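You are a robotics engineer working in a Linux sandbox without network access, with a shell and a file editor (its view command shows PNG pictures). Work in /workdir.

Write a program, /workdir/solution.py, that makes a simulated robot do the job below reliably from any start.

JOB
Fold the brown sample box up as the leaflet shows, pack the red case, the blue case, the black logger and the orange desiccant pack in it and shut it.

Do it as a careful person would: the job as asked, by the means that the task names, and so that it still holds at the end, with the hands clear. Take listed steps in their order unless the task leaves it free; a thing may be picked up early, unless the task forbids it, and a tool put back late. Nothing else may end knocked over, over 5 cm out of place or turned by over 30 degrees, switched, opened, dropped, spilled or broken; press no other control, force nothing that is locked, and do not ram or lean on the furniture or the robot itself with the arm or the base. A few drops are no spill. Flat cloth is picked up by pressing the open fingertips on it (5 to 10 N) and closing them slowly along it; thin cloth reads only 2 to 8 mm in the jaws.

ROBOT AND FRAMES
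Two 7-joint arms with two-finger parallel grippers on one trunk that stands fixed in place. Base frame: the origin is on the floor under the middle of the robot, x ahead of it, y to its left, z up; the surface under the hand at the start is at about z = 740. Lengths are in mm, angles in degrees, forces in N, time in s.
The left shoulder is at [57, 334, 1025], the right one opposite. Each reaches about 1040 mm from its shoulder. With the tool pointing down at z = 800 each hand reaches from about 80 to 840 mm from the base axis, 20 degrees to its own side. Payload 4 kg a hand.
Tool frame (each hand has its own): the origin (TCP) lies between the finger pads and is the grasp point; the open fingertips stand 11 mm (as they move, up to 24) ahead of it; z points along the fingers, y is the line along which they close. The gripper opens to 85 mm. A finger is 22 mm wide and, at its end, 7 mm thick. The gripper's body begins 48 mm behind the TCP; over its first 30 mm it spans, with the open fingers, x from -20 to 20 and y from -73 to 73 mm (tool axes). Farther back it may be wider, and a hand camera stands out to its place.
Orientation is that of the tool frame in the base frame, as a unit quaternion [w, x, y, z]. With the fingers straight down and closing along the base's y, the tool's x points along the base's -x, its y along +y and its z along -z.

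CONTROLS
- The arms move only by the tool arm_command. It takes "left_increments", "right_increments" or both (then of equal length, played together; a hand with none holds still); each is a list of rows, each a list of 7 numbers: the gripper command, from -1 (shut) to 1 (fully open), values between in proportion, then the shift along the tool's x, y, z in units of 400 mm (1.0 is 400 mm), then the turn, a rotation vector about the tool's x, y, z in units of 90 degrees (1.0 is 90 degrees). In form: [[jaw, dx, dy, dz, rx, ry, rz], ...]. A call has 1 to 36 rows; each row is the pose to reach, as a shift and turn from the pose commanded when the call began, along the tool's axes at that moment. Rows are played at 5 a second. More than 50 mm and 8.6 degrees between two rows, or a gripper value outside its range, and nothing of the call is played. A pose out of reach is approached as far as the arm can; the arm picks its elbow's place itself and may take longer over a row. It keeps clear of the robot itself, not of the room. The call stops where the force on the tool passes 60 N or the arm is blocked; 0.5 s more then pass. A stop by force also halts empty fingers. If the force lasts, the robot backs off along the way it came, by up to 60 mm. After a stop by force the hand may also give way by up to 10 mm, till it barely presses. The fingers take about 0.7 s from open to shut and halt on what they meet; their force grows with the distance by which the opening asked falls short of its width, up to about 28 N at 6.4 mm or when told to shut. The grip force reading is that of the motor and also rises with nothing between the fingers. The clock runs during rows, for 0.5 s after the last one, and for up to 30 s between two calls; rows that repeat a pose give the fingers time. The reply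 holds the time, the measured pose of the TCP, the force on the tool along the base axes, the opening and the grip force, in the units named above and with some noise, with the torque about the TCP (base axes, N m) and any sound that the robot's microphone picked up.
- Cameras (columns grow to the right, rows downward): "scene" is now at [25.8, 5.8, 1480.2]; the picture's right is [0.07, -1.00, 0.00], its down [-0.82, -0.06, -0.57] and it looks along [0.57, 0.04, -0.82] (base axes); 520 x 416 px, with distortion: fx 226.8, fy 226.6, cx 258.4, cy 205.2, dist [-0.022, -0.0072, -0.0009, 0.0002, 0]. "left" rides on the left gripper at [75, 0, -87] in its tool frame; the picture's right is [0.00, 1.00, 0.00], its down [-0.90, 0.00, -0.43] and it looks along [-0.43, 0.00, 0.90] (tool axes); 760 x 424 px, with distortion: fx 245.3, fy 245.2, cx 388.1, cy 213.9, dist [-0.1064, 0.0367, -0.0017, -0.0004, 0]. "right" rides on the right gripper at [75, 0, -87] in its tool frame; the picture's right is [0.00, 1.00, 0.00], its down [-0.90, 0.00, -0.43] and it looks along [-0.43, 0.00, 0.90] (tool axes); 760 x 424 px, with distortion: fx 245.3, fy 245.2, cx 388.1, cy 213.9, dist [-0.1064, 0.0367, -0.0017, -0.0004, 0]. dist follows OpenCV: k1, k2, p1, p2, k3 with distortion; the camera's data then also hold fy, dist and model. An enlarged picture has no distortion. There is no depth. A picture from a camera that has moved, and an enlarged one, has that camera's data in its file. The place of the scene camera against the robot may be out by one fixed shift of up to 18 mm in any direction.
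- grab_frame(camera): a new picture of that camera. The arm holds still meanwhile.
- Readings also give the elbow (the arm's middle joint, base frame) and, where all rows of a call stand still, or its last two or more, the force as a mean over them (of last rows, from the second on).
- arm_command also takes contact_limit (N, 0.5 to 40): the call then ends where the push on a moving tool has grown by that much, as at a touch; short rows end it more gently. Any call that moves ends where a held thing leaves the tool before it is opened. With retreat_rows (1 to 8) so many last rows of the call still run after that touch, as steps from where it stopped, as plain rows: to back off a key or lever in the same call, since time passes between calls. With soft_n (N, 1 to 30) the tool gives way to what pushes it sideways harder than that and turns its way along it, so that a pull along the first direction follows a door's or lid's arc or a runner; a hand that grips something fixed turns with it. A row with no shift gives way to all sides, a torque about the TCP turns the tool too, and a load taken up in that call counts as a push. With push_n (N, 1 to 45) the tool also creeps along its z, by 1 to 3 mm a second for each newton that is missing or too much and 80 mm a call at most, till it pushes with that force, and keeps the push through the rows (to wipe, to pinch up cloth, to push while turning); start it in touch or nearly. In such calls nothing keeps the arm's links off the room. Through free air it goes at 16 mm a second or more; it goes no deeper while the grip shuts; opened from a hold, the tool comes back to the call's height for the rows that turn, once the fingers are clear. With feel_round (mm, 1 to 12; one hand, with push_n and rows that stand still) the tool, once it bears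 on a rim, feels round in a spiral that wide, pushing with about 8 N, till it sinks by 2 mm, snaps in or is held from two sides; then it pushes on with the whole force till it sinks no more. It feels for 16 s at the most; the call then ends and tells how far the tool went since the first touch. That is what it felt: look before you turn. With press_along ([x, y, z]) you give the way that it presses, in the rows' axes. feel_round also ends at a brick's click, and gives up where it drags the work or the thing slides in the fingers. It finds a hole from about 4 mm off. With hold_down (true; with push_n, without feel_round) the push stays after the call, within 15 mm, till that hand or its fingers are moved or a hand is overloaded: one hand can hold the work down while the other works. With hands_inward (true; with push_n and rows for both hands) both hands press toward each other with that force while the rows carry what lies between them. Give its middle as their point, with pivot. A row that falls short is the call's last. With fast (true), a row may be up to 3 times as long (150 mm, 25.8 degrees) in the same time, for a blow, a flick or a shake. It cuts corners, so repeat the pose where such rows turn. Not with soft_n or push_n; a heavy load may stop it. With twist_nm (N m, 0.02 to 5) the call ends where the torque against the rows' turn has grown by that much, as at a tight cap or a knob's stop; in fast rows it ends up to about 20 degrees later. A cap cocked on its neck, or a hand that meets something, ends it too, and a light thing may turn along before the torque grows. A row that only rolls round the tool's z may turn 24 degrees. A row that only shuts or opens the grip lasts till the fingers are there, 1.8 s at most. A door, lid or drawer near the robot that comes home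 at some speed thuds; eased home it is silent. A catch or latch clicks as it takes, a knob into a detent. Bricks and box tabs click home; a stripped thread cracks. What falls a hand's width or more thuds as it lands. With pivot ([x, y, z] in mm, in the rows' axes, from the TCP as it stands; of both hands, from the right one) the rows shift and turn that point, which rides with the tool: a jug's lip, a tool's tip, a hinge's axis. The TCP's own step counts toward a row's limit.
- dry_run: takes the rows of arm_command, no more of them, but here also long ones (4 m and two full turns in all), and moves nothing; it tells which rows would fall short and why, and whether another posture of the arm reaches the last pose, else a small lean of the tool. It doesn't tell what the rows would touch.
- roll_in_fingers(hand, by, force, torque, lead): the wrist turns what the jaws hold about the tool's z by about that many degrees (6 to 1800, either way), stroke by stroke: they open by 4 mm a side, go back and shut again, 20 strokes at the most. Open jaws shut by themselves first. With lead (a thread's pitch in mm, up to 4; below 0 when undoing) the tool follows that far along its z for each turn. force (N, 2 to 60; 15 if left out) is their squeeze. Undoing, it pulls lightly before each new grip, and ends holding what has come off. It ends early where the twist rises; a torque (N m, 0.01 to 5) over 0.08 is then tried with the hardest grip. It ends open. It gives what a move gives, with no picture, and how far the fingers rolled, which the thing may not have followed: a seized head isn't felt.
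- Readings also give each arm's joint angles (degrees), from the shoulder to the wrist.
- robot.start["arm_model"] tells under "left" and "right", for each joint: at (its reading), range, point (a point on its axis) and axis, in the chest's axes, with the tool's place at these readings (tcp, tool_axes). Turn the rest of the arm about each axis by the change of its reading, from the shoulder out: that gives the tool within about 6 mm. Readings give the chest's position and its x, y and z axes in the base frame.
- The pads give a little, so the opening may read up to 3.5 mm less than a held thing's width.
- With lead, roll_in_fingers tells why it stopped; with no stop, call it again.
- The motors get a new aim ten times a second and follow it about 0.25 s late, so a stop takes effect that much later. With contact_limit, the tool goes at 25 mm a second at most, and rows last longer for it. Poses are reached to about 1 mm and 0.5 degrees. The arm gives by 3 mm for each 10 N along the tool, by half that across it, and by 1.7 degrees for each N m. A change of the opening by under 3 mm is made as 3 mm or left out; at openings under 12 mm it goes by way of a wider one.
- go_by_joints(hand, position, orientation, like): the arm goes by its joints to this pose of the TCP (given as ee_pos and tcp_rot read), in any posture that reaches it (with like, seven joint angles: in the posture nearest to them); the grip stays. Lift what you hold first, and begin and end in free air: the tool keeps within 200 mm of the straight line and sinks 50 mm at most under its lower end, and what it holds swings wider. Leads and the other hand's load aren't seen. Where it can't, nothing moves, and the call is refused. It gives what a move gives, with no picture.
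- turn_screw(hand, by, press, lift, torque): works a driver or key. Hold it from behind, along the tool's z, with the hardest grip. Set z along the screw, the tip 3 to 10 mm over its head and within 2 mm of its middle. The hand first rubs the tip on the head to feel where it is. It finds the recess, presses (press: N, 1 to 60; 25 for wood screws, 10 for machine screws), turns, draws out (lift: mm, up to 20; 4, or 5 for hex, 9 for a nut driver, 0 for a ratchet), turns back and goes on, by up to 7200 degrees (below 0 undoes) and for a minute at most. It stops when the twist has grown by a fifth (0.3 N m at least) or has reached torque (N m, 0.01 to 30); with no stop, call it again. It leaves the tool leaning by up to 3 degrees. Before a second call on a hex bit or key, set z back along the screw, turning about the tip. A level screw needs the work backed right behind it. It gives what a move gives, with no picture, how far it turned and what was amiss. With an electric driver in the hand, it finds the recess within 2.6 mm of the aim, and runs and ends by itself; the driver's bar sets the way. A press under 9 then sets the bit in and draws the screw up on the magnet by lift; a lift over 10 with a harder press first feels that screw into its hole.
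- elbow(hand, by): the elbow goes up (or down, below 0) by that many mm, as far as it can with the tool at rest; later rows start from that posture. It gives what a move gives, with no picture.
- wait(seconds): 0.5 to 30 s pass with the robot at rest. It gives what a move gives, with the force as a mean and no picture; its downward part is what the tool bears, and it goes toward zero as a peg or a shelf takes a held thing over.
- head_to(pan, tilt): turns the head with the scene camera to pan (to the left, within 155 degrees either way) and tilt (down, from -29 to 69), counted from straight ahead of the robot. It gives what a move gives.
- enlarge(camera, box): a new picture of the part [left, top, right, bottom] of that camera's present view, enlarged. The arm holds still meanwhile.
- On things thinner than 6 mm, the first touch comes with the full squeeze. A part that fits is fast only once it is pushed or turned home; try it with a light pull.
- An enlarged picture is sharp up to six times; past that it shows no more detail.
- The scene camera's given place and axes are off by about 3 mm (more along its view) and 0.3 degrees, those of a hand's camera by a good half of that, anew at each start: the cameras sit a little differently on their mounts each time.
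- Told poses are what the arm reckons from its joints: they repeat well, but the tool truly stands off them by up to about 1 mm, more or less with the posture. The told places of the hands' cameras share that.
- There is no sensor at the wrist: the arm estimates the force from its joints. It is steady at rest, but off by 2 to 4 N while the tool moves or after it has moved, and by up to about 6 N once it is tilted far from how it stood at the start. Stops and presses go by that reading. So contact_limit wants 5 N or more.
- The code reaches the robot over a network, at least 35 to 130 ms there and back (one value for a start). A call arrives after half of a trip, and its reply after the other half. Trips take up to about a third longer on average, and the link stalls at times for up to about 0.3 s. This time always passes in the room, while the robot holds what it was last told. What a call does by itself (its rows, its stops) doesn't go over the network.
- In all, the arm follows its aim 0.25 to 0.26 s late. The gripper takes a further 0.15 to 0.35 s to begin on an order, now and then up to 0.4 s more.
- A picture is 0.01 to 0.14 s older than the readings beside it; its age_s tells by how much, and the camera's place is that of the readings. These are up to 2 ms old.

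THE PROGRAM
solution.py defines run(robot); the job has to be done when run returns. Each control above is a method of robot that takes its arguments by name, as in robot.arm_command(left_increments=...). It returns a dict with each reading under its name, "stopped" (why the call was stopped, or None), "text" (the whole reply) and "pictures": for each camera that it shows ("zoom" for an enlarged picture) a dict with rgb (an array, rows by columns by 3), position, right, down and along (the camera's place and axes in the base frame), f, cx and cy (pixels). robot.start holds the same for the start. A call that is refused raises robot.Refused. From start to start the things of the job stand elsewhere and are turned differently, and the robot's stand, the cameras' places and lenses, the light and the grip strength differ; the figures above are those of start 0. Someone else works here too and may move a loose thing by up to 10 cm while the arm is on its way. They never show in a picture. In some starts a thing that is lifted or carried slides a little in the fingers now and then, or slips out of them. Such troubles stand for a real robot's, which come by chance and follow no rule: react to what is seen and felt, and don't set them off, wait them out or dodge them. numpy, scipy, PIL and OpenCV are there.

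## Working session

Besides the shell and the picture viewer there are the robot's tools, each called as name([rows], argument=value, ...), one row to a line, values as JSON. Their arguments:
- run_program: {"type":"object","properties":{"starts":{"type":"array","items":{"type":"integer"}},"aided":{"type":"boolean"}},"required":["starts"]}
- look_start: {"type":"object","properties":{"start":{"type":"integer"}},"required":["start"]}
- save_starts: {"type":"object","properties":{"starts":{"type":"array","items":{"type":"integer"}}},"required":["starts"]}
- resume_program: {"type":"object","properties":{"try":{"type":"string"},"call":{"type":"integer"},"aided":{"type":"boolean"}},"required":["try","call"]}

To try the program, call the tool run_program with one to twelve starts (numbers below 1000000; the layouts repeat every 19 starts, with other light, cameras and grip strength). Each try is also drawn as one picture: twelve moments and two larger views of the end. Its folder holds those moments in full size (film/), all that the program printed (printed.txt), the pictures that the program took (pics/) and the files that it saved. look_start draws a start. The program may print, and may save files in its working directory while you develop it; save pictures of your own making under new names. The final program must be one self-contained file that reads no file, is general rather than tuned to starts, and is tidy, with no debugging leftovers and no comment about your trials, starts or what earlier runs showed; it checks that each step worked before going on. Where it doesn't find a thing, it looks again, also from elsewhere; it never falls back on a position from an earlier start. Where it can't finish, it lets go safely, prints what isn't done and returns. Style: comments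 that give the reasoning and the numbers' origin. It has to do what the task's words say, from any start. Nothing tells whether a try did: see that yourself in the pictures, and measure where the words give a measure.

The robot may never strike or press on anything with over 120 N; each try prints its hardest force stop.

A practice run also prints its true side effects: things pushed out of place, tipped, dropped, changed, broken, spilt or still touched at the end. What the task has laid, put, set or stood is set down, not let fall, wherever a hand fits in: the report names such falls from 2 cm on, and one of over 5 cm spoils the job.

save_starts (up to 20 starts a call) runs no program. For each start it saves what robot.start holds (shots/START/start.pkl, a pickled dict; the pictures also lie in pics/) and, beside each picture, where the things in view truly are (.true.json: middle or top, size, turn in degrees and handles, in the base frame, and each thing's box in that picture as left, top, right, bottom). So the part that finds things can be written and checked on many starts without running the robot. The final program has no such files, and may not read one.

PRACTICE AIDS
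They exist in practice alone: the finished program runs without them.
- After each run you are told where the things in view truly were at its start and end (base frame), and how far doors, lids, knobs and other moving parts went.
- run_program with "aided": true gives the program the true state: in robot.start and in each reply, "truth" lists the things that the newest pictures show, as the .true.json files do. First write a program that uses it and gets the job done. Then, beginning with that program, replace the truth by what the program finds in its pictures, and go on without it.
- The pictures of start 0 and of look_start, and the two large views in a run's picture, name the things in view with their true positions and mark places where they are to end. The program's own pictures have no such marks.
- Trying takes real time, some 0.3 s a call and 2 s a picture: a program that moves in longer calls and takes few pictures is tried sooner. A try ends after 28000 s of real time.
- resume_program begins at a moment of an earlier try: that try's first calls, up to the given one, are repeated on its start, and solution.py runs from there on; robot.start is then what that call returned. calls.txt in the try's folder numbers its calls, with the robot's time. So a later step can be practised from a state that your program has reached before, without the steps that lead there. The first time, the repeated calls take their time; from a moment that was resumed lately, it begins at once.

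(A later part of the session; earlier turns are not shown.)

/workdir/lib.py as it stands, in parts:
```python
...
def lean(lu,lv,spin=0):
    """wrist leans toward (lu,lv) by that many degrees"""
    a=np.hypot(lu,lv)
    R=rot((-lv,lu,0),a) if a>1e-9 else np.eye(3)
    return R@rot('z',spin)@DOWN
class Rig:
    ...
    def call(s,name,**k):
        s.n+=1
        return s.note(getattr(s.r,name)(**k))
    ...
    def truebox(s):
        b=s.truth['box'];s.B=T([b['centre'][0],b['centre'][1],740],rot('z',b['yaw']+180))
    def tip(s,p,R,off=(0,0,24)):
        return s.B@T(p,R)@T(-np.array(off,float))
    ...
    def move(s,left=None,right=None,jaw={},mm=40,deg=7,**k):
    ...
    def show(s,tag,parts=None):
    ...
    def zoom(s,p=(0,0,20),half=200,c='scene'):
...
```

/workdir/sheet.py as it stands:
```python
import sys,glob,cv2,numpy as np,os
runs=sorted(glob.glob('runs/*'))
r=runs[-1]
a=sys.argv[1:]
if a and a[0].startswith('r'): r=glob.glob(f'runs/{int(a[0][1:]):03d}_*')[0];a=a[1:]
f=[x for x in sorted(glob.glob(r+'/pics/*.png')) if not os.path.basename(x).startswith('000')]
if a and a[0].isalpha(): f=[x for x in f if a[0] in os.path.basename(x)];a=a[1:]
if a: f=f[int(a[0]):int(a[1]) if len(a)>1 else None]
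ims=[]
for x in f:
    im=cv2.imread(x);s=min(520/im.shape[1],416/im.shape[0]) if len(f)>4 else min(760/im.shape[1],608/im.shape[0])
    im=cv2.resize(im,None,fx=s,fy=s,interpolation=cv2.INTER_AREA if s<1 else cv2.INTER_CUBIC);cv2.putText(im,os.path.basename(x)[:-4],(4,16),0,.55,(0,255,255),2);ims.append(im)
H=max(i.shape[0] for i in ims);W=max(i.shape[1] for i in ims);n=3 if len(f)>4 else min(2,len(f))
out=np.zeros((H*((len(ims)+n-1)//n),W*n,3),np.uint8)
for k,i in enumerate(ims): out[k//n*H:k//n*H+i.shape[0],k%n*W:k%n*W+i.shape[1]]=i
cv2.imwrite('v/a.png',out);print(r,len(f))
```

View /workdir/v/a.png

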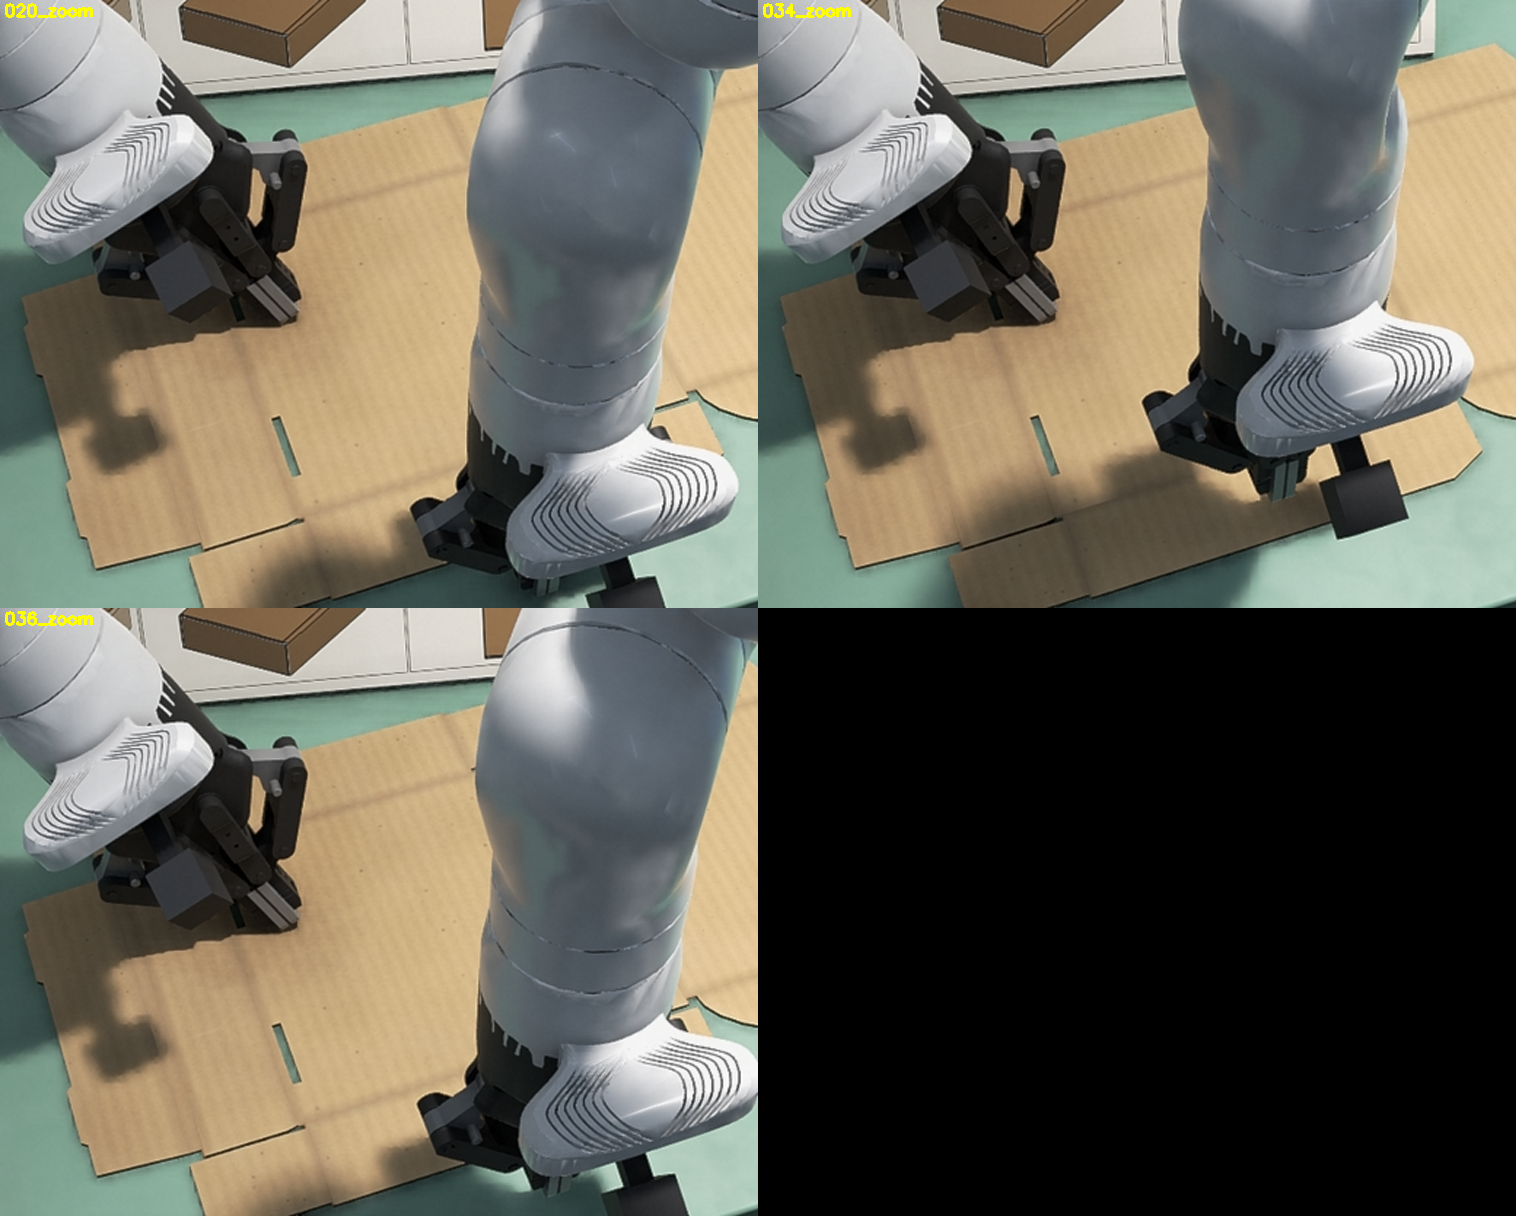

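```bash
cd /workdir; cat > exp.py <<'E'
def run(robot):
    g=Rig(robot);g.truebox()
    g.call('head_to',pan=-18,tilt=58)
    RL=lean(10,20);RR=lean(0,0)
    g.move(left=g.tip((50,0,150),RL),right=g.tip((-160,0,150),RR),jaw={'left':-1,'right':-1})
    g.move(left=g.tip((50,0,20),RL),right=g.tip((-160,0,15),RR))
    g.move(left=g.tip((50,0,-6),RL),right=g.tip((-156,0,0.3),RR),mm=6)
    for u in (-151,-149,-148,-147):
        g.move(right=g.tip((u,0,0.3),RR),mm=5);g.show(f'u{u}',['rs'])
    for a in (2,5,10,20,30,45,60):
        c,s=np.cos(np.radians(a)),np.sin(np.radians(a))
        g.move(right=g.tip((-91.5-11-44.5*c,0,0.3+44.5*s*0.8),RR),mm=3);g.show(f'a{a}',['rs'])
    g.zoom()
    g.move(right=g.tip((-170,0,30),RR),mm=10);g.show('back',['rs'])
E
cat lib.py exp.py > solution.py
```

```text
(no output)
```

run_program(starts=[1], aided=true)

```text
start 1: the program ran to its end; ended at 20 s after 18 calls; force stops 0; side effects: box is still touched; picture: runs/005_start1/film.png
truly, at the start (base frame, mm): brown sample box middle [504.0, -158.0, 741.0], turned -179.0 degrees; red case middle [476.0, 166.0, 755.0], turned -88.0 degrees; brown sample box inside top [504.0, -159.0, 743.0], turned -179.0 degrees; blue case middle [548.0, 165.0, 755.0], turned -95.0 degrees; black logger middle [620.0, 164.0, 754.0], turned -89.0 degrees; orange desiccant pack middle [692.0, 163.0, 755.0], turned -93.0 degrees; brown sample box front wall middle [501.0, -52.0, 741.0], turned to -0.0 degrees (shut 90.0, open 0.0); brown sample box wall top middle [500.0, -25.0, 741.0], turned to -0.0 degrees (shut 90.0, open 0.0); brown sample box left side middle [619.0, -155.0, 741.0], turned to 0.0 degrees (shut 90.0, open 0.0); brown sample box left front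 ear middle [616.0, -47.0, 741.0], turned to -0.0 degrees (shut 90.0, open 0.0); brown sample box inner wall middle [500.0, 2.0, 741.0], turned to -0.0 degrees (shut 90.0, open 0.0); brown sample box right side middle [388.0, -161.0, 741.0], turned to 0.0 degrees (shut 90.0, open 0.0); brown sample box right front ear middle [385.0, -53.0, 741.0], turned to -0.0 degrees (shut 90.0, open 0.0); brown sample box back wall middle [506.0, -263.0, 741.0], turned to -0.0 degrees (shut 90.0, open 0.0); leaflet middle [776.0, -190.0, 873.0], turned -101.0 degrees; brown sample box left back ear middle [622.0, -260.0, 741.0], turned to 0.0 degrees (shut 90.0, open 0.0)
truly, at the end (base frame, mm): brown sample box middle [505.0, -159.0, 741.0], turned -179.0 degrees; red case middle [476.0, 166.0, 755.0], turned -88.0 degrees; brown sample box inside top [505.0, -160.0, 743.0], turned -179.0 degrees; blue case middle [548.0, 165.0, 755.0], turned -95.0 degrees; black logger middle [620.0, 164.0, 754.0], turned -89.0 degrees; orange desiccant pack middle [692.0, 163.0, 755.0], turned -93.0 degrees; brown sample box left side middle [621.0, -156.0, 741.0], turned to 0.0 degrees (shut 90.0, open 0.0); brown sample box right side middle [390.0, -161.0, 742.0], turned to 1.1 degrees (shut 90.0, open 0.0); brown sample box front wall middle [503.0, -53.0, 742.0], turned to 0.0 degrees (shut 90.0, open 0.0); brown sample box left front ear middle [618.0, -49.0, 742.0], turned to 0.0 degrees (shut 90.0, open 0.0); brown sample box back wall middle [508.0, -265.0, 741.0], turned to 0.0 degrees (shut 90.0, open 0.0); brown sample box left back ear middle [623.0, -261.0, 741.0], turned to 0.0 degrees (shut 90.0, open 0.0); brown sample box right front ear middle [387.0, -54.0, 742.0],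 turned to -0.0 degrees (shut 90.0, open 0.0); brown sample box right back ear middle [392.0, -267.0, 742.0], turned to 0.0 degrees (shut 90.0, open 0.0); brown sample box wall top middle [502.0, -26.0, 742.0], turned to -0.0 degrees (shut 90.0, open 0.0); brown sample box inner wall middle [502.0, 1.0, 742.0], turned to -0.0 degrees (shut 90.0, open 0.0)
truly, parts that move: brown sample box front wall turns from 90 (shut) to 0 (open) degrees: -0 at the start, -0 to -0 on the way, 0 at the end; brown sample box wall top turns from 90 (shut) to 0 (open) degrees: -0 at the start, -0 to -0 on the way, -0 at the end; brown sample box left side turns from 90 (shut) to 0 (open) degrees: 0 at the start, 0 to 0 on the way, 0 at the end; brown sample box left front ear turns from 90 (shut) to 0 (open) degrees: -0 at the start, -0 to -0 on the way, 0 at the end; brown sample box inner wall turns from 90 (shut) to 0 (open) degrees: -0 at the start, -0 to -0 on the way, -0 at the end; brown sample box right side turns from 90 (shut) to 0 (open) degrees: 0 at the start, 0 to 2.2 on the way, 1.1 at the end; brown sample box right front ear turns from 90 (shut) to 0 (open) degrees: -0 at the start, -0 to -0 on the way, -0 at the end; brown sample box back wall turns from 90 (shut) to 0 (open) degrees: -0 at the start, -0 to -0 on the way, 0 at the end
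5 u-151: L[51.5 -1.3  4.7] e[ 1.2 -1.1 10.7] F[-4.   3.7 15.4] R[-151.     0.2    0.4] e[-0.1  0.2  0.1] F[-0.6  0.2  1. ] | rs=0 box[504.0, -159.0, 741.0]-179.0 t0
6 u-149: L[51.5 -1.3  4.7] e[ 1.2 -1.1 10.7] F[-3.8  3.7 15.3] R[-149.1   -0.5    0.3] e[-0.2 -0.5  0. ] F[ 0.5 -2.1 -0.9] | rs=0 box[504.0, -159.0, 741.0]-179.0 t0
7 u-148: L[51.5 -1.4  4.7] e[ 1.2 -1.2 10.7] F[-3.7  3.5 15.1] R[-149.    -0.1    0.2] e[-1.  -0.1 -0.1] F[-2.1 -3.   0.9] | rs=0 box[504.0, -159.0, 741.0]-179.0 t0
8 u-147: L[51.9 -1.5  4.7] e[ 1.6 -1.3 10.7] F[-3.1  2.9 14.7] R[-148.6   -0.1    0.5] e[-1.6 -0.1  0.2] F[-4.2 -0.2  0.8] | rs=0 box[505.0, -159.0, 741.0]-179.0 t0
9 a2: L[52.  -1.1  4.6] e[ 1.8 -0.9 10.6] F[-2.8  2.6 14.6] R[-148.6   -0.3    1. ] e[-1.6 -0.2 -0.5] F[-3.5 -0.8 -0.2] | rs=1 box[505.0, -159.0, 741.0]-179.0 t0
10 a5: L[52.1 -1.2  4.6] e[ 1.8 -1.  10.6] F[-2.6  2.6 14.6] R[-148.5   -0.1    2.4] e[-1.6 -0.  -1. ] F[-4.   0.8 -2.3] | rs=2 box[505.0, -159.0, 741.0]-179.0 t0
11 a10: L[52.2 -1.3  4.6] e[ 1.9 -1.  10.6] F[-2.7  2.4 14.7] R[-145.6    0.4    6.5] e[0.6 0.4 0. ] F[-0.8  0.7  0.3] | rs=1 box[505.0, -159.0, 741.0]-179.0 t0
12 a20: L[52.2 -1.3  4.6] e[ 1.9 -1.  10.6] F[-2.6  2.6 14.6] R[-144.9   -0.5   12.8] e[-0.7 -0.5  0.3] F[ 0.2 -0.2 -0.4] | rs=1 box[505.0, -159.0, 741.0]-179.0 t0
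13 a30: L[52.2 -1.3  4.6] e[ 1.9 -1.  10.6] F[-2.6  2.5 14.7] R[-140.5   -0.3   17.9] e[ 0.4 -0.3 -0.2] F[-1.   1.7 -1. ] | rs=1 box[505.0, -159.0, 741.0]-179.0 t0
14 a45: L[52.2 -1.3  4.6] e[ 1.9 -1.  10.6] F[-2.6  2.5 14.8] R[-133.8   -0.4   25.7] e[ 0.  -0.4  0.2] F[-1.3 -0.1  0. ] | rs=1 box[505.0, -159.0, 741.0]-179.0 t0
15 a60: L[52.2 -1.3  4.6] e[ 1.9 -1.  10.6] F[-2.7  2.4 14.7] R[-124.5   -0.    31. ] e[ 0.2 -0.  -0.1] F[-0.8  0.7 -1.9] | rs=1 box[505.0, -159.0, 741.0]-179.0 t0
18 back: L[52.2 -1.3  4.6] e[ 1.9 -1.  10.6] F[-2.6  2.5 14.7] R[-169.8    0.4   30. ] e[0.1 0.4 0. ] F[1.5 0.8 0.5] | rs=1 box[505.0, -159.0, 741.0]-179.0 t0
```

```bash
cd /workdir; cat > exp.py <<'E'
def run(robot):
    g=Rig(robot);g.truebox()
    g.call('head_to',pan=-18,tilt=58)
    RL=lean(12,12);RR=lean(0,0)
    g.move(left=g.tip((60,0,150),RL),right=g.tip((-160,0,150),RR),jaw={'left':-1,'right':-1})
    g.move(left=g.tip((60,0,20),RL),right=g.tip((-160,0,15),RR))
    g.move(left=g.tip((60,0,-12),RL),mm=6)
    def trial(name,RR,off,jaw,z0,inter):
        g.truebox()
        g.move(right=g.tip((-150,0,30),RR,off),jaw={'right':jaw})
        g.move(right=g.tip((-146,0,z0),RR,off),mm=8)
        g.move(right=g.tip((-140+inter,0,z0),RR,off),mm=2);g.show(name,['rs'])
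        for a in (3,8,16,30):
            c,s=np.cos(np.radians(a)),np.sin(np.radians(a))
            g.move(right=g.tip((-91.5-48.5*c+inter,0,z0+48.5*s*0.9),RR,off),mm=2);g.show(f'a{a}',['rs'])
        g.move(right=g.tip((-160,0,30),RR,off),mm=10);g.show('back',['rs'])
        return g.truth['right side']['now']>5
    if not trial('side',lean(0,0),(-10,0,24),-1,0,6):
        if not trial('outer',lean(0,0,-90),(0,7,24),-1,0,6):
            trial('pad',lean(-10,0,-90),(0,-42.5,11),1,1.2,6)
    g.zoom()
E
cat lib.py exp.py > solution.py
```

```text
(no output)
```

run_program(starts=[1], aided=true)

```text
start 1: the program ran to its end; ended at 44 s after 30 calls; force stops 0; side effects: box is still touched; picture: runs/006_start1/film.png
truly, at the start (base frame, mm): brown sample box middle [504.0, -158.0, 741.0], turned -179.0 degrees; red case middle [476.0, 166.0, 755.0], turned -88.0 degrees; brown sample box inside top [504.0, -159.0, 743.0], turned -179.0 degrees; blue case middle [548.0, 165.0, 755.0], turned -95.0 degrees; black logger middle [620.0, 164.0, 754.0], turned -89.0 degrees; orange desiccant pack middle [692.0, 163.0, 755.0], turned -93.0 degrees; brown sample box front wall middle [501.0, -52.0, 741.0], turned to -0.0 degrees (shut 90.0, open 0.0); brown sample box wall top middle [500.0, -25.0, 741.0], turned to -0.0 degrees (shut 90.0, open 0.0); brown sample box left side middle [619.0, -155.0, 741.0], turned to 0.0 degrees (shut 90.0, open 0.0); brown sample box left front ear middle [616.0, -47.0, 741.0], turned to -0.0 degrees (shut 90.0, open 0.0); brown sample box inner wall middle [500.0, 2.0, 741.0], turned to -0.0 degrees (shut 90.0, open 0.0); brown sample box right side middle [388.0, -161.0, 741.0], turned to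 0.0 degrees (shut 90.0, open 0.0); brown sample box right front ear middle [385.0, -53.0, 741.0], turned to -0.0 degrees (shut 90.0, open 0.0); brown sample box back wall middle [506.0, -263.0, 741.0], turned to -0.0 degrees (shut 90.0, open 0.0); leaflet middle [776.0, -190.0, 873.0], turned -101.0 degrees; brown sample box left back ear middle [622.0, -260.0, 741.0], turned to 0.0 degrees (shut 90.0, open 0.0)
truly, at the end (base frame, mm): brown sample box middle [507.0, -160.0, 741.0], turned -178.0 degrees; red case middle [476.0, 166.0, 755.0], turned -88.0 degrees; brown sample box inside top [507.0, -162.0, 743.0], turned -178.0 degrees; blue case middle [548.0, 165.0, 755.0], turned -95.0 degrees; black logger middle [620.0, 164.0, 754.0], turned -89.0 degrees; orange desiccant pack middle [692.0, 163.0, 755.0], turned -93.0 degrees; brown sample box right side middle [392.0, -163.0, 742.0], turned to -0.0 degrees (shut 90.0, open 0.0); brown sample box left side middle [623.0, -157.0, 741.0], turned to 0.1 degrees (shut 90.0, open 0.0); brown sample box right back ear middle [395.0, -269.0, 742.0], turned to 0.1 degrees (shut 90.0, open 0.0); brown sample box right front ear middle [389.0, -56.0, 742.0], turned to 0.0 degrees (shut 90.0, open 0.0); brown sample box left front ear middle [620.0, -50.0, 742.0], turned to 0.0 degrees (shut 90.0, open 0.0); brown sample box left back ear middle [625.0, -262.0, 742.0], turned to 0.1 degrees (shut 90.0, open 0.0); brown sample box front wall middle [504.0, -55.0, 742.0], turned to 0.0 degrees (shut 90.0, open 0.0); brown sample box back wall middle [510.0, -266.0, 741.0], turned to 0.1 degrees (shut 90.0, open 0.0); brown sample box wall top middle [504.0, -27.0, 742.0], turned to -0.0 degrees (shut 90.0, open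 0.0); brown sample box inner wall middle [503.0, 0.0, 742.0], turned to -0.0 degrees (shut 90.0, open 0.0)
truly, parts that move: brown sample box front wall turns from 90 (shut) to 0 (open) degrees: -0 at the start, -0 to -0 on the way, 0 at the end; brown sample box wall top turns from 90 (shut) to 0 (open) degrees: -0 at the start, -0 to -0 on the way, -0 at the end; brown sample box left side turns from 90 (shut) to 0 (open) degrees: 0 at the start, 0 to 0.1 on the way, 0.1 at the end; brown sample box left front ear turns from 90 (shut) to 0 (open) degrees: -0 at the start, -0 to -0 on the way, 0 at the end; brown sample box inner wall turns from 90 (shut) to 0 (open) degrees: -0 at the start, -0 to -0 on the way, -0 at the end; brown sample box right side turns from 90 (shut) to 0 (open) degrees: 0 at the start, 0 to 5.3 on the way, -0 at the end; brown sample box right front ear turns from 90 (shut) to 0 (open) degrees: -0 at the start, -0 to -0 on the way, 0 at the end; brown sample box back wall turns from 90 (shut) to 0 (open) degrees: -0 at the start, -0 to 0.1 on the way, 0.1 at the end
1.2 0.6] | rs=1 box[506.0, -160.0, 741.0]-179.0 t0
10 a16: L[63.4 -1.5  4.6] e[ 3.  -2.2 16.6] F[-3.6  4.1 22.3] R[-142.    -0.4   12.1] e[-0.  -0.4  0.1] F[ 0.3  1.2 -1.1] | rs=1 box[506.0, -160.0, 741.0]-179.0 t0
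11 a30: L[63.4 -1.5  4.6] e[ 3.  -2.2 16.6] F[-3.6  4.  22.2] R[-137.9    0.3   22.5] e[-0.5  0.3  0.7] F[-1.5  0.1 -0.2] | rs=1 box[506.0, -160.0, 741.0]-179.0 t0
12 back: L[63.4 -1.6  4.6] e[ 3.  -2.3 16.6] F[-3.4  4.  22. ] R[-170.2   -0.1   30.2] e[-0.3 -0.1  0.2] F[-1.   0.6 -2. ] | rs=1 box[506.0, -160.0, 741.0]-179.0 t0
15 outer: L[61.5 -0.6  4.6] e[ 3.1 -2.3 16.6] F[-3.2  3.8 22.1] R[-143.6   -0.1    0.3] e[-2.5  0.   0.3] F[-5.6  1.3  2. ] | rs=0 box[507.0, -160.0, 741.0]-179.0 t0
16 a3: L[61.4 -0.5  4.4] e[ 3.  -2.2 16.4] F[-3.   3.7 22. ] R[-143.5   -0.6    1.6] e[-2.4 -0.5 -0.7] F[-4.7  0.3 -2.1] | rs=2 box[507.0, -160.0, 741.0]-179.0 t0
17 a8: L[61.5 -0.6  4.4] e[ 3.1 -2.3 16.4] F[-2.8  3.4 21.9] R[-143.2   -1.1    4.8] e[-2.5 -1.  -1.3] F[-4.5  0.7 -1.9] | rs=5 box[507.0, -160.0, 741.0]-179.0 t0
18 a16: L[61.5 -0.6  4.4] e[ 3.1 -2.3 16.4] F[-2.8  3.5 21.9] R[-138.8   -0.3   12.6] e[ 0.3 -0.3  0.6] F[0.3 0.5 0.5] | rs=0 box[507.0, -160.0, 741.0]-179.0 t0
19 a30: L[61.6 -0.6  4.4] e[ 3.2 -2.3 16.4] F[-2.7  3.3 22. ] R[-134.3   -0.2   22.2] e[ 0.2 -0.2  0.4] F[-0.1  0.9 -1.4] | rs=0 box[507.0, -160.0, 741.0]-179.0 t0
20 back: L[61.6 -0.6  4.4] e[ 3.2 -2.3 16.4] F[-2.6  3.2 21.8] R[-167.4   -0.2   30.5] e[-0.4 -0.2  0.5] F[ 0.2  1.  -0.3] | rs=0 box[507.0, -160.0, 741.0]-179.0 t0
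23 pad: L[60.6 -0.6  4.4] e[ 3.2 -2.3 16.4] F[-2.4  2.9 21.6] R[-93.2   0.6  -4.8] e[-3.2  0.6 -0.5] F[-7.2  2.4  0.8] | rs=-0 box[507.0, -160.0, 741.0]-178.0 t0
24 a3: L[60.8 -0.7  4.4] e[ 3.4 -2.4 16.4] F[-2.3  2.9 21.8] R[-91.   -0.6  -2. ] e[-1.2 -0.5 -0.1] F[-0.6  0.3  1.4] | rs=-0 box[507.0, -160.0, 741.0]-178.0 t0
25 a8: L[60.8 -0.7  4.4] e[ 3.4 -2.4 16.4] F[-2.3  2.9 21.7] R[-89.4  -0.2   2.2] e[-0.1 -0.2  0.3] F[-0.8  2.3  0.5] | rs=-0 box[507.0, -160.0, 741.0]-178.0 t0
26 a16: L[60.8 -0.7  4.4] e[ 3.4 -2.4 16.4] F[-2.1  2.9 21.7] R[-88.1  -0.5   7.2] e[-0.2 -0.4 -0.6] F[-0.3 -0.1 -0.2] | rs=-0 box[507.0, -160.0, 741.0]-178.0 t0
27 a30: L[60.8 -0.7  4.4] e[ 3.4 -2.4 16.4] F[-2.3  2.8 21.6] R[-83.4   0.3  17. ] e[-0.1  0.3 -0.6] F[ 0.1  0.1 -1.7] | rs=-0 box[507.0, -160.0, 741.0]-178.0 t0
28 back: L[60.9 -0.7  4.4] e[ 3.5 -2.4 16.4] F[-2.2  2.8 21.9] R[-115.9   -0.2   24.1] e[-0.2 -0.1 -0.5] F[-1.7  1.4  0.7] | rs=-0 box[507.0, -160.0, 741.0]-178.0 t0
```

```bash
cd /workdir; cat > exp.py <<'E'
def run(robot):
    g=Rig(robot);g.truebox()
    g.call('head_to',pan=-18,tilt=58)
    RL=lean(6,6);RR=lean(0,0)
    g.move(left=g.tip((65,0,150),RL),right=g.tip((-160,0,150),RR),jaw={'left':-1,'right':-1})
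    g.move(left=g.tip((65,0,20),RL),right=g.tip((-160,0,15),RR))
    g.move(left=g.tip((65,0,-24),RL),mm=6)
    def trial(name,RR,off,jaw,z0,inter):
        g.truebox()
        g.move(right=g.tip((-150,0,30),RR,off),jaw={'right':jaw})
        g.move(right=g.tip((-146,0,z0),RR,off),mm=8)
        g.zoom((-140,0,10),50,'left')
        g.move(right=g.tip((-140+inter,0,z0),RR,off),mm=2);g.show(name,['rs'])
        g.zoom((-140,0,10),120)
        for a in (3,6,9,12,16,22,30):
            c,s=np.cos(np.radians(a)),np.sin(np.radians(a))
            g.move(right=g.tip((-91.5-48.5*c+inter,0,z0+48.5*s*0.9),RR,off),mm=2);g.show(f'a{a}',['rs'])
        g.move(right=g.tip((-160,0,30),RR,off),mm=10);g.show('back',['rs'])
        return g.truth['right side']['now']>5
    trial('outer',lean(0,0,-90),(0,7,24),-1,-0.5,12)
    g.zoom()
    g.zoom((-160,0,45),30,'right')
E
cat lib.py exp.py > solution.py
```

```text
(no output)
```

run_program(starts=[1], aided=true)

```text
start 1: the program crashed; ended at 13 s after 8 calls; force stops 0; side effects: box is still touched; picture: runs/007_start1/film.png
truly, at the start (base frame, mm): brown sample box middle [504.0, -158.0, 741.0], turned -179.0 degrees; red case middle [476.0, 166.0, 755.0], turned -88.0 degrees; brown sample box inside top [504.0, -159.0, 743.0], turned -179.0 degrees; blue case middle [548.0, 165.0, 755.0], turned -95.0 degrees; black logger middle [620.0, 164.0, 754.0], turned -89.0 degrees; orange desiccant pack middle [692.0, 163.0, 755.0], turned -93.0 degrees; brown sample box front wall middle [501.0, -52.0, 741.0], turned to -0.0 degrees (shut 90.0, open 0.0); brown sample box wall top middle [500.0, -25.0, 741.0], turned to -0.0 degrees (shut 90.0, open 0.0); brown sample box left side middle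 [619.0, -155.0, 741.0], turned to 0.0 degrees (shut 90.0, open 0.0); brown sample box left front ear middle [616.0, -47.0, 741.0], turned to -0.0 degrees (shut 90.0, open 0.0); brown sample box inner wall middle [500.0, 2.0, 741.0], turned to -0.0 degrees (shut 90.0, open 0.0); brown sample box right side middle [388.0, -161.0, 741.0], turned to 0.0 degrees (shut 90.0, open 0.0); brown sample box right front ear middle [385.0, -53.0, 741.0], turned to -0.0 degrees (shut 90.0, open 0.0); brown sample box back wall middle [506.0, -263.0, 741.0], turned to -0.0 degrees (shut 90.0, open 0.0); leaflet middle [776.0, -190.0, 873.0], turned -101.0 degrees; brown sample box left back ear middle [622.0, -260.0, 741.0], turned to 0.0 degrees (shut 90.0, open 0.0)
truly, at the end (base frame, mm): brown sample box middle [506.0, -160.0, 741.0], turned -179.0 degrees; red case middle [476.0, 166.0, 755.0], turned -88.0 degrees; brown sample box inside top [506.0, -162.0, 743.0], turned -179.0 degrees; blue case middle [548.0, 165.0, 755.0], turned -95.0 degrees; black logger middle [620.0, 164.0, 754.0], turned -89.0 degrees; orange desiccant pack middle [692.0, 163.0, 755.0], turned -93.0 degrees; brown sample box right side middle [390.0, -163.0, 742.0], turned to 0.0 degrees (shut 90.0, open 0.0); brown sample box left side middle [622.0, -157.0, 741.0], turned to 0.1 degrees (shut 90.0, open 0.0); brown sample box right back ear middle [393.0, -268.0, 742.0], turned to 0.0 degrees (shut 90.0, open 0.0); brown sample box right front ear middle [388.0, -55.0, 742.0], turned to -0.0 degrees (shut 90.0, open 0.0); brown sample box left front ear middle [619.0, -50.0, 742.0], turned to 0.0 degrees (shut 90.0, open 0.0); brown sample box left back ear middle [624.0, -262.0, 741.0],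 turned to 0.1 degrees (shut 90.0, open 0.0); brown sample box front wall middle [504.0, -54.0, 742.0], turned to 0.0 degrees (shut 90.0, open 0.0); brown sample box back wall middle [509.0, -266.0, 741.0], turned to 0.1 degrees (shut 90.0, open 0.0); brown sample box wall top middle [503.0, -27.0, 742.0], turned to -0.0 degrees (shut 90.0, open 0.0); brown sample box inner wall middle [502.0, 0.0, 742.0], turned to -0.0 degrees (shut 90.0, open 0.0)
truly, parts that move: brown sample box front wall turns from 90 (shut) to 0 (open) degrees: -0 at the start, -0 to -0 on the way, 0 at the end; brown sample box wall top turns from 90 (shut) to 0 (open) degrees: -0 at the start, -0 to -0 on the way, -0 at the end; brown sample box left side turns from 90 (shut) to 0 (open) degrees: 0 at the start, 0 to 0.1 on the way, 0.1 at the end; brown sample box left front ear turns from 90 (shut) to 0 (open) degrees: -0 at the start, -0 to -0 on the way, 0 at the end; brown sample box inner wall turns from 90 (shut) to 0 (open) degrees: -0 at the start, -0 to -0 on the way, -0 at the end; brown sample box right side turns from 90 (shut) to 0 (open) degrees: 0 at the start, 0 to 0 on the way, 0 at the end; brown sample box right front ear turns from 90 (shut) to 0 (open) degrees: -0 at the start, -0 to -0 on the way, -0 at the end; brown sample box back wall turns from 90 (shut) to 0 (open) degrees: -0 at the start, -0 to 0.1 on the way, 0.1 at the end
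Traceback (most recent call last):
  File "solution.py", line 109, in run
    trial('outer',lean(0,0,-90),(0,7,24),-1,-0.5,12)
    ~~~~~^^^^^^^^^^^^^^^^^^^^^^^^^^^^^^^^^^^^^^^^^^^
  File "solution.py", line 101, in trial
    g.zoom((-140,0,10),50,'left')
    ~~~~~~^^^^^^^^^^^^^^^^^^^^^^^
  File "solution.py", line 89, in zoom
    return s.call('enlarge',camera=c,box=[int(max(0,x-w)),int(max(0,y-w*H/W)),int(min(W,x+w)),int(min(H,y+w*H/W))])['pictures']['zoom']
           ~~~~~~^^^^^^^^^^^^^^^^^^^^^^^^^^^^^^^^^^^^^^^^^^^^^^^^^^^^^^^^^^^^^^^^^^^^^^^^^^^^^^^^^^^^^^^^^^^^^^^^^^
  File "solution.py", line 32, in call
    return s.note(getattr(s.r,name)(**k))
                  ~~~~~~~~~~~~~~~~~^^^^^
Refused: -439 is not a number from 0 to 424
```

```bash
cd /workdir; python3 sheet.py zoom
```

```text
Traceback (most recent call last):
  File "/workdir/sheet.py", line 13, in <module>
    H=max(i.shape[0] for i in ims);W=max(i.shape[1] for i in ims);n=3 if len(f)>4 else min(2,len(f))
ValueError: max() iterable argument is empty
```

View /workdir/v/a.png

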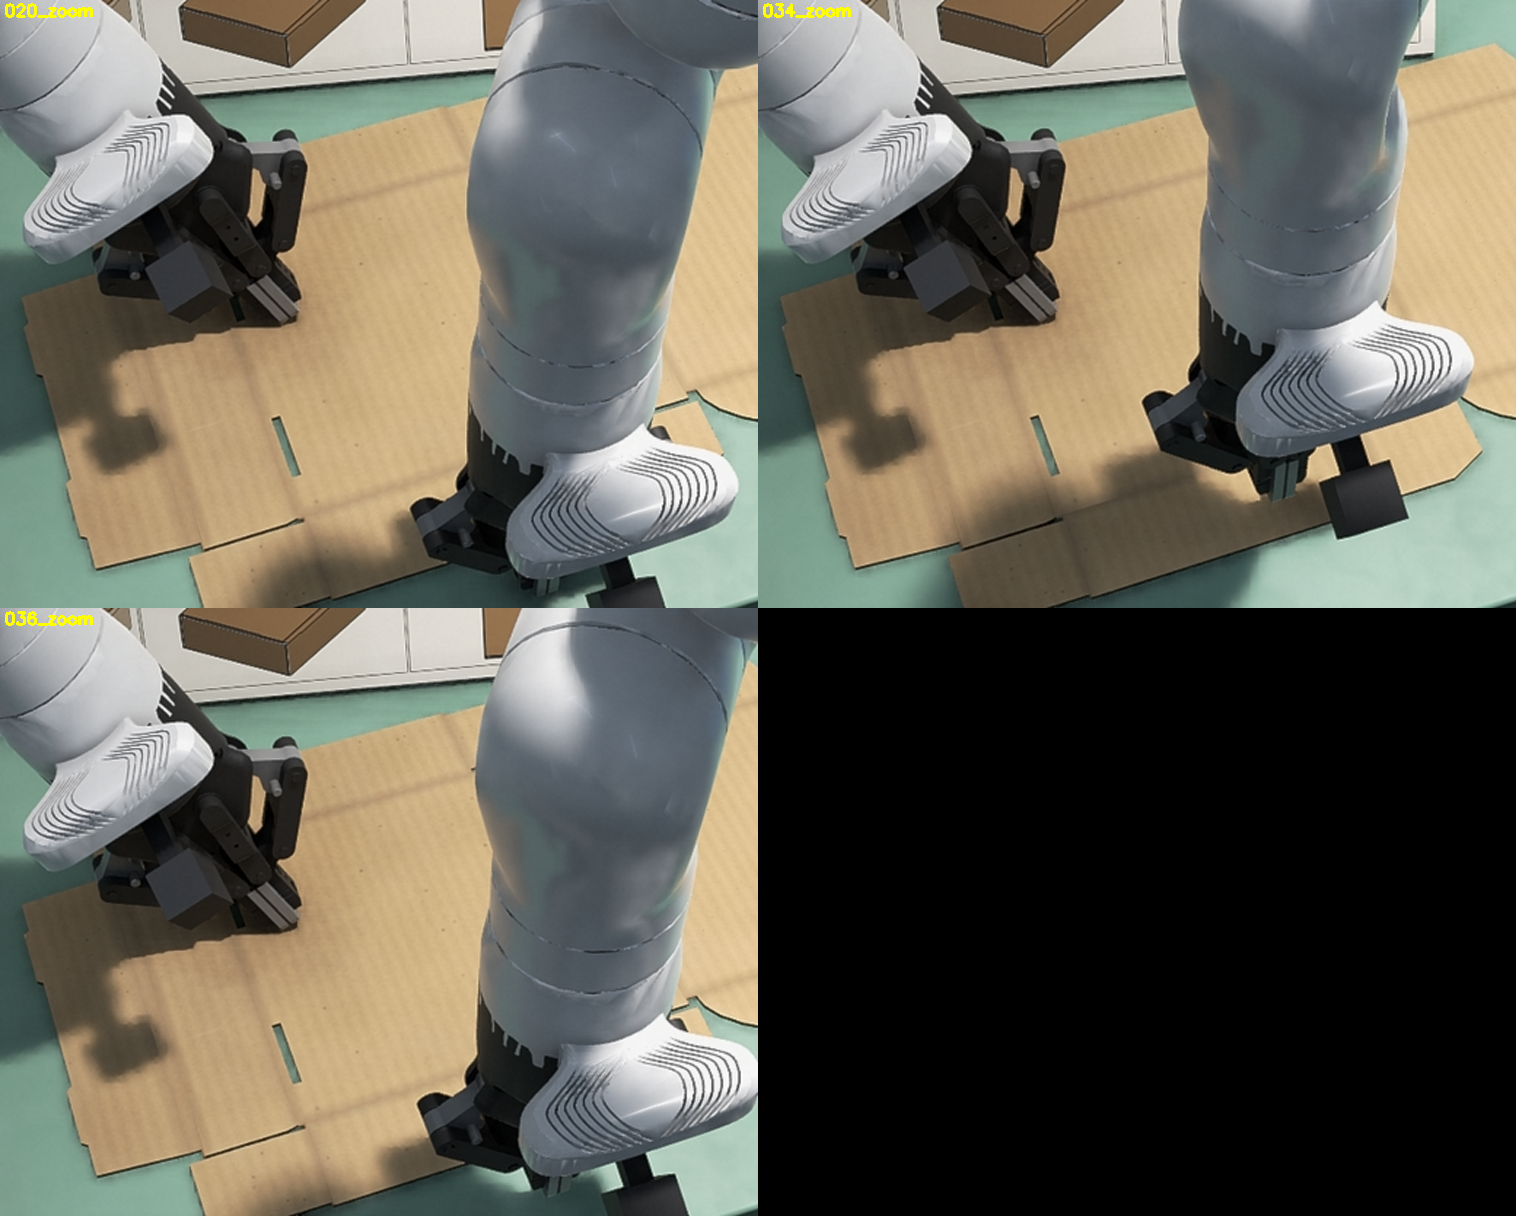

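```bash
cd /workdir; python3 - <<'E'
s=open('lib.py').read()
s=s.replace("        return s.call('enlarge'","        if not(0<x<W and 0<y<H): return None\n        return s.call('enlarge'")
open('lib.py','w').write(s)
E
sed -i "/50,'left')/d" exp.py; cat lib.py exp.py > solution.py
```

```text
(no output)
```

run_program(starts=[1], aided=true)

```text
start 1: the program ran to its end; ended at 25 s after 20 calls; force stops 0; side effects: box is still touched; picture: runs/008_start1/film.png
truly, at the start (base frame, mm): brown sample box middle [504.0, -158.0, 741.0], turned -179.0 degrees; red case middle [476.0, 166.0, 755.0], turned -88.0 degrees; brown sample box inside top [504.0, -159.0, 743.0], turned -179.0 degrees; blue case middle [548.0, 165.0, 755.0], turned -95.0 degrees; black logger middle [620.0, 164.0, 754.0], turned -89.0 degrees; orange desiccant pack middle [692.0, 163.0, 755.0], turned -93.0 degrees; brown sample box front wall middle [501.0, -52.0, 741.0], turned to -0.0 degrees (shut 90.0, open 0.0); brown sample box wall top middle [500.0, -25.0, 741.0], turned to -0.0 degrees (shut 90.0, open 0.0); brown sample box left side middle [619.0, -155.0, 741.0], turned to 0.0 degrees (shut 90.0, open 0.0); brown sample box left front ear middle [616.0, -47.0, 741.0], turned to -0.0 degrees (shut 90.0, open 0.0); brown sample box inner wall middle [500.0, 2.0, 741.0], turned to -0.0 degrees (shut 90.0, open 0.0); brown sample box right side middle [388.0, -161.0, 741.0], turned to 0.0 degrees (shut 90.0, open 0.0); brown sample box right front ear middle [385.0, -53.0, 741.0], turned to -0.0 degrees (shut 90.0, open 0.0); brown sample box back wall middle [506.0, -263.0, 741.0], turned to -0.0 degrees (shut 90.0, open 0.0); leaflet middle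 [776.0, -190.0, 873.0], turned -101.0 degrees; brown sample box left back ear middle [622.0, -260.0, 741.0], turned to 0.0 degrees (shut 90.0, open 0.0)
truly, at the end (base frame, mm): brown sample box middle [511.0, -162.0, 741.0], turned -179.0 degrees; red case middle [476.0, 166.0, 755.0], turned -88.0 degrees; brown sample box inside top [511.0, -163.0, 743.0], turned -179.0 degrees; blue case middle [548.0, 165.0, 755.0], turned -95.0 degrees; black logger middle [620.0, 164.0, 754.0], turned -89.0 degrees; orange desiccant pack middle [692.0, 163.0, 755.0], turned -93.0 degrees; brown sample box left side middle [626.0, -159.0, 742.0], turned to 1.6 degrees (shut 90.0, open 0.0); brown sample box right side middle [395.0, -165.0, 742.0], turned to -0.0 degrees (shut 90.0, open 0.0); brown sample box left front ear middle [623.0, -51.0, 742.0], turned to 0.0 degrees (shut 90.0, open 0.0); brown sample box left back ear middle [629.0, -264.0, 742.0], turned to 0.1 degrees (shut 90.0, open 0.0); brown sample box front wall middle [508.0, -56.0, 742.0], turned to 0.1 degrees (shut 90.0, open 0.0); brown sample box back wall middle [513.0, -267.0, 742.0], turned to 0.2 degrees (shut 90.0, open 0.0); brown sample box right front ear middle [392.0, -57.0, 742.0], turned to -0.1 degrees (shut 90.0, open 0.0); brown sample box right back ear middle [398.0, -270.0, 742.0], turned to 0.1 degrees (shut 90.0, open 0.0); brown sample box wall top middle [507.0, -29.0, 742.0], turned to -0.0 degrees (shut 90.0, open 0.0); brown sample box inner wall middle [507.0, -2.0, 742.0], turned to -0.0 degrees (shut 90.0, open 0.0)
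truly, parts that move: brown sample box front wall turns from 90 (shut) to 0 (open) degrees: -0 at the start, -0 to 0.2 on the way, 0.1 at the end; brown sample box wall top turns from 90 (shut) to 0 (open) degrees: -0 at the start, -0 to -0 on the way, -0 at the end; brown sample box left side turns from 90 (shut) to 0 (open) degrees: 0 at the start, 0 to 1.9 on the way, 1.6 at the end; brown sample box left front ear turns from 90 (shut) to 0 (open) degrees: -0 at the start, -0 to -0 on the way, 0 at the end; brown sample box inner wall turns from 90 (shut) to 0 (open) degrees: -0 at the start, -0 to -0 on the way, -0 at the end; brown sample box right side turns from 90 (shut) to 0 (open) degrees: 0 at the start, 0 to 13.9 on the way, -0 at the end; brown sample box right front ear turns from 90 (shut) to 0 (open) degrees: -0 at the start, -0.1 to -0 on the way, -0.1 at the end; brown sample box back wall turns from 90 (shut) to 0 (open) degrees: -0 at the start, -0 to 0.7 on the way, 0.2 at the end
7 outer: L[67.9 -1.4  3.1] e[ 4.4 -3.1 27.1] F[-5.5  4.6 32.8] R[-141.8   -0.6    0.1] e[-6.4 -0.4  0.6] F[-11.   1.   5.] | rs=-0 box[508.0, -161.0, 741.0]-179.0 t0
10 a3: L[68.6 -1.6  2.9] e[ 5.1 -3.3 26.9] F[-4.6  3.9 32.4] R[-141.    -0.8    0.2] e[-5.7 -0.6 -1.6] F[-9.9  0.9  0.3] | rs=0 box[508.0, -161.0, 741.0]-179.0 t0
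11 a6: L[69.1 -1.8  2.9] e[ 5.5 -3.4 26.9] F[-4.2  3.6 32.2] R[-140.9   -1.1    2. ] e[-5.7 -0.9 -2.1] F[-8.  -1.2 -1.5] | rs=2 box[509.0, -161.0, 741.0]-179.0 t0
12 a9: L[69.2 -1.8  2.9] e[ 5.6 -3.4 26.9] F[-3.8  3.4 32.1] R[-140.5   -1.     4.7] e[-5.6 -0.9 -1.6] F[-8.1  0.1 -3.4] | rs=5 box[509.0, -161.0, 741.0]-179.0 t0
13 a12: L[69.3 -2.   3. ] e[ 5.7 -3.6 27. ] F[-3.5  3.2 32.1] R[-140.1   -1.2    6.4] e[-5.7 -1.1 -2.2] F[-7.4  1.2 -2.9] | rs=8 box[509.0, -161.0, 741.0]-179.0 t0
14 a16: L[69.5 -2.   3. ] e[ 5.9 -3.6 27. ] F[-3.4  3.  32. ] R[-139.6   -1.8    8.9] e[-6.  -1.7 -2.6] F[-6.6  1.6 -0.3] | rs=10 box[509.0, -162.0, 742.0]-178.0 t0
15 a22: L[69.8 -2.1  3.2] e[ 6.2 -3.7 27.2] F[-2.9  2.8 32. ] R[-138.7   -1.8   13.3] e[-6.7 -1.6 -2.6] F[-9.1 -0.6 -2.1] | rs=12 box[510.0, -162.0, 743.0]-178.0 t1
16 a30: L[70.7 -2.4  3.5] e[ 7.1 -3.9 27.5] F[-1.6  2.2 31.7] R[-136.9   -1.4   18.5] e[-7.8 -1.2 -2.8] F[-10.9   1.9  -1.9] | rs=14 box[511.0, -162.0, 744.0]-179.0 t2
17 back: L[70.7 -2.4  3. ] e[ 7.1 -3.9 27. ] F[-1.6  2.  31.5] R[-166.8    0.    30.3] e[0.2 0.1 0.3] F[-0.8  2.3 -0.2] | rs=-0 box[511.0, -162.0, 741.0]-179.0 t0
```

```bash
cd /workdir; cat > exp.py <<'E'
def run(robot):
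    g=Rig(robot);g.truebox()
    g.call('head_to',pan=-18,tilt=58)
    RL=lean(15,5);RR=lean(0,0,-90);off=(0,7,24)
    g.move(left=g.tip((0,0,150),RL),right=g.tip((-170,0,150),RR,off),jaw={'left':-1,'right':-1})
    g.move(left=g.tip((0,0,20),RL),right=g.tip((-150,0,15),RR,off))
    g.move(left=g.tip((-3,2,-20),RL),mm=6)
    g.truebox();inter=12;z0=-.5
    g.move(right=g.tip((-146,0,z0),RR,off),mm=8)
    g.move(right=g.tip((-140+inter,0,z0),RR,off),mm=2);g.show('push',['rs'])
    for a,i in ((8,12),(16,12),(24,12),(32,11),(40,10),(50,8)):
        c,s=np.cos(np.radians(a)),np.sin(np.radians(a))
        g.move(right=g.tip((-91.5-48.5*c+i,0,z0+48.5*s*0.8),RR,off),mm=2);g.show(f'a{a}',['rs'])
    g.zoom()
    g.move(right=g.tip((-145,0,12),RR,off),mm=5);g.show('back',['rs'])
    g.call('wait',seconds=5);g.show('5s',['rs'])
E
cat lib.py exp.py > solution.py
```

```text
(no output)
```

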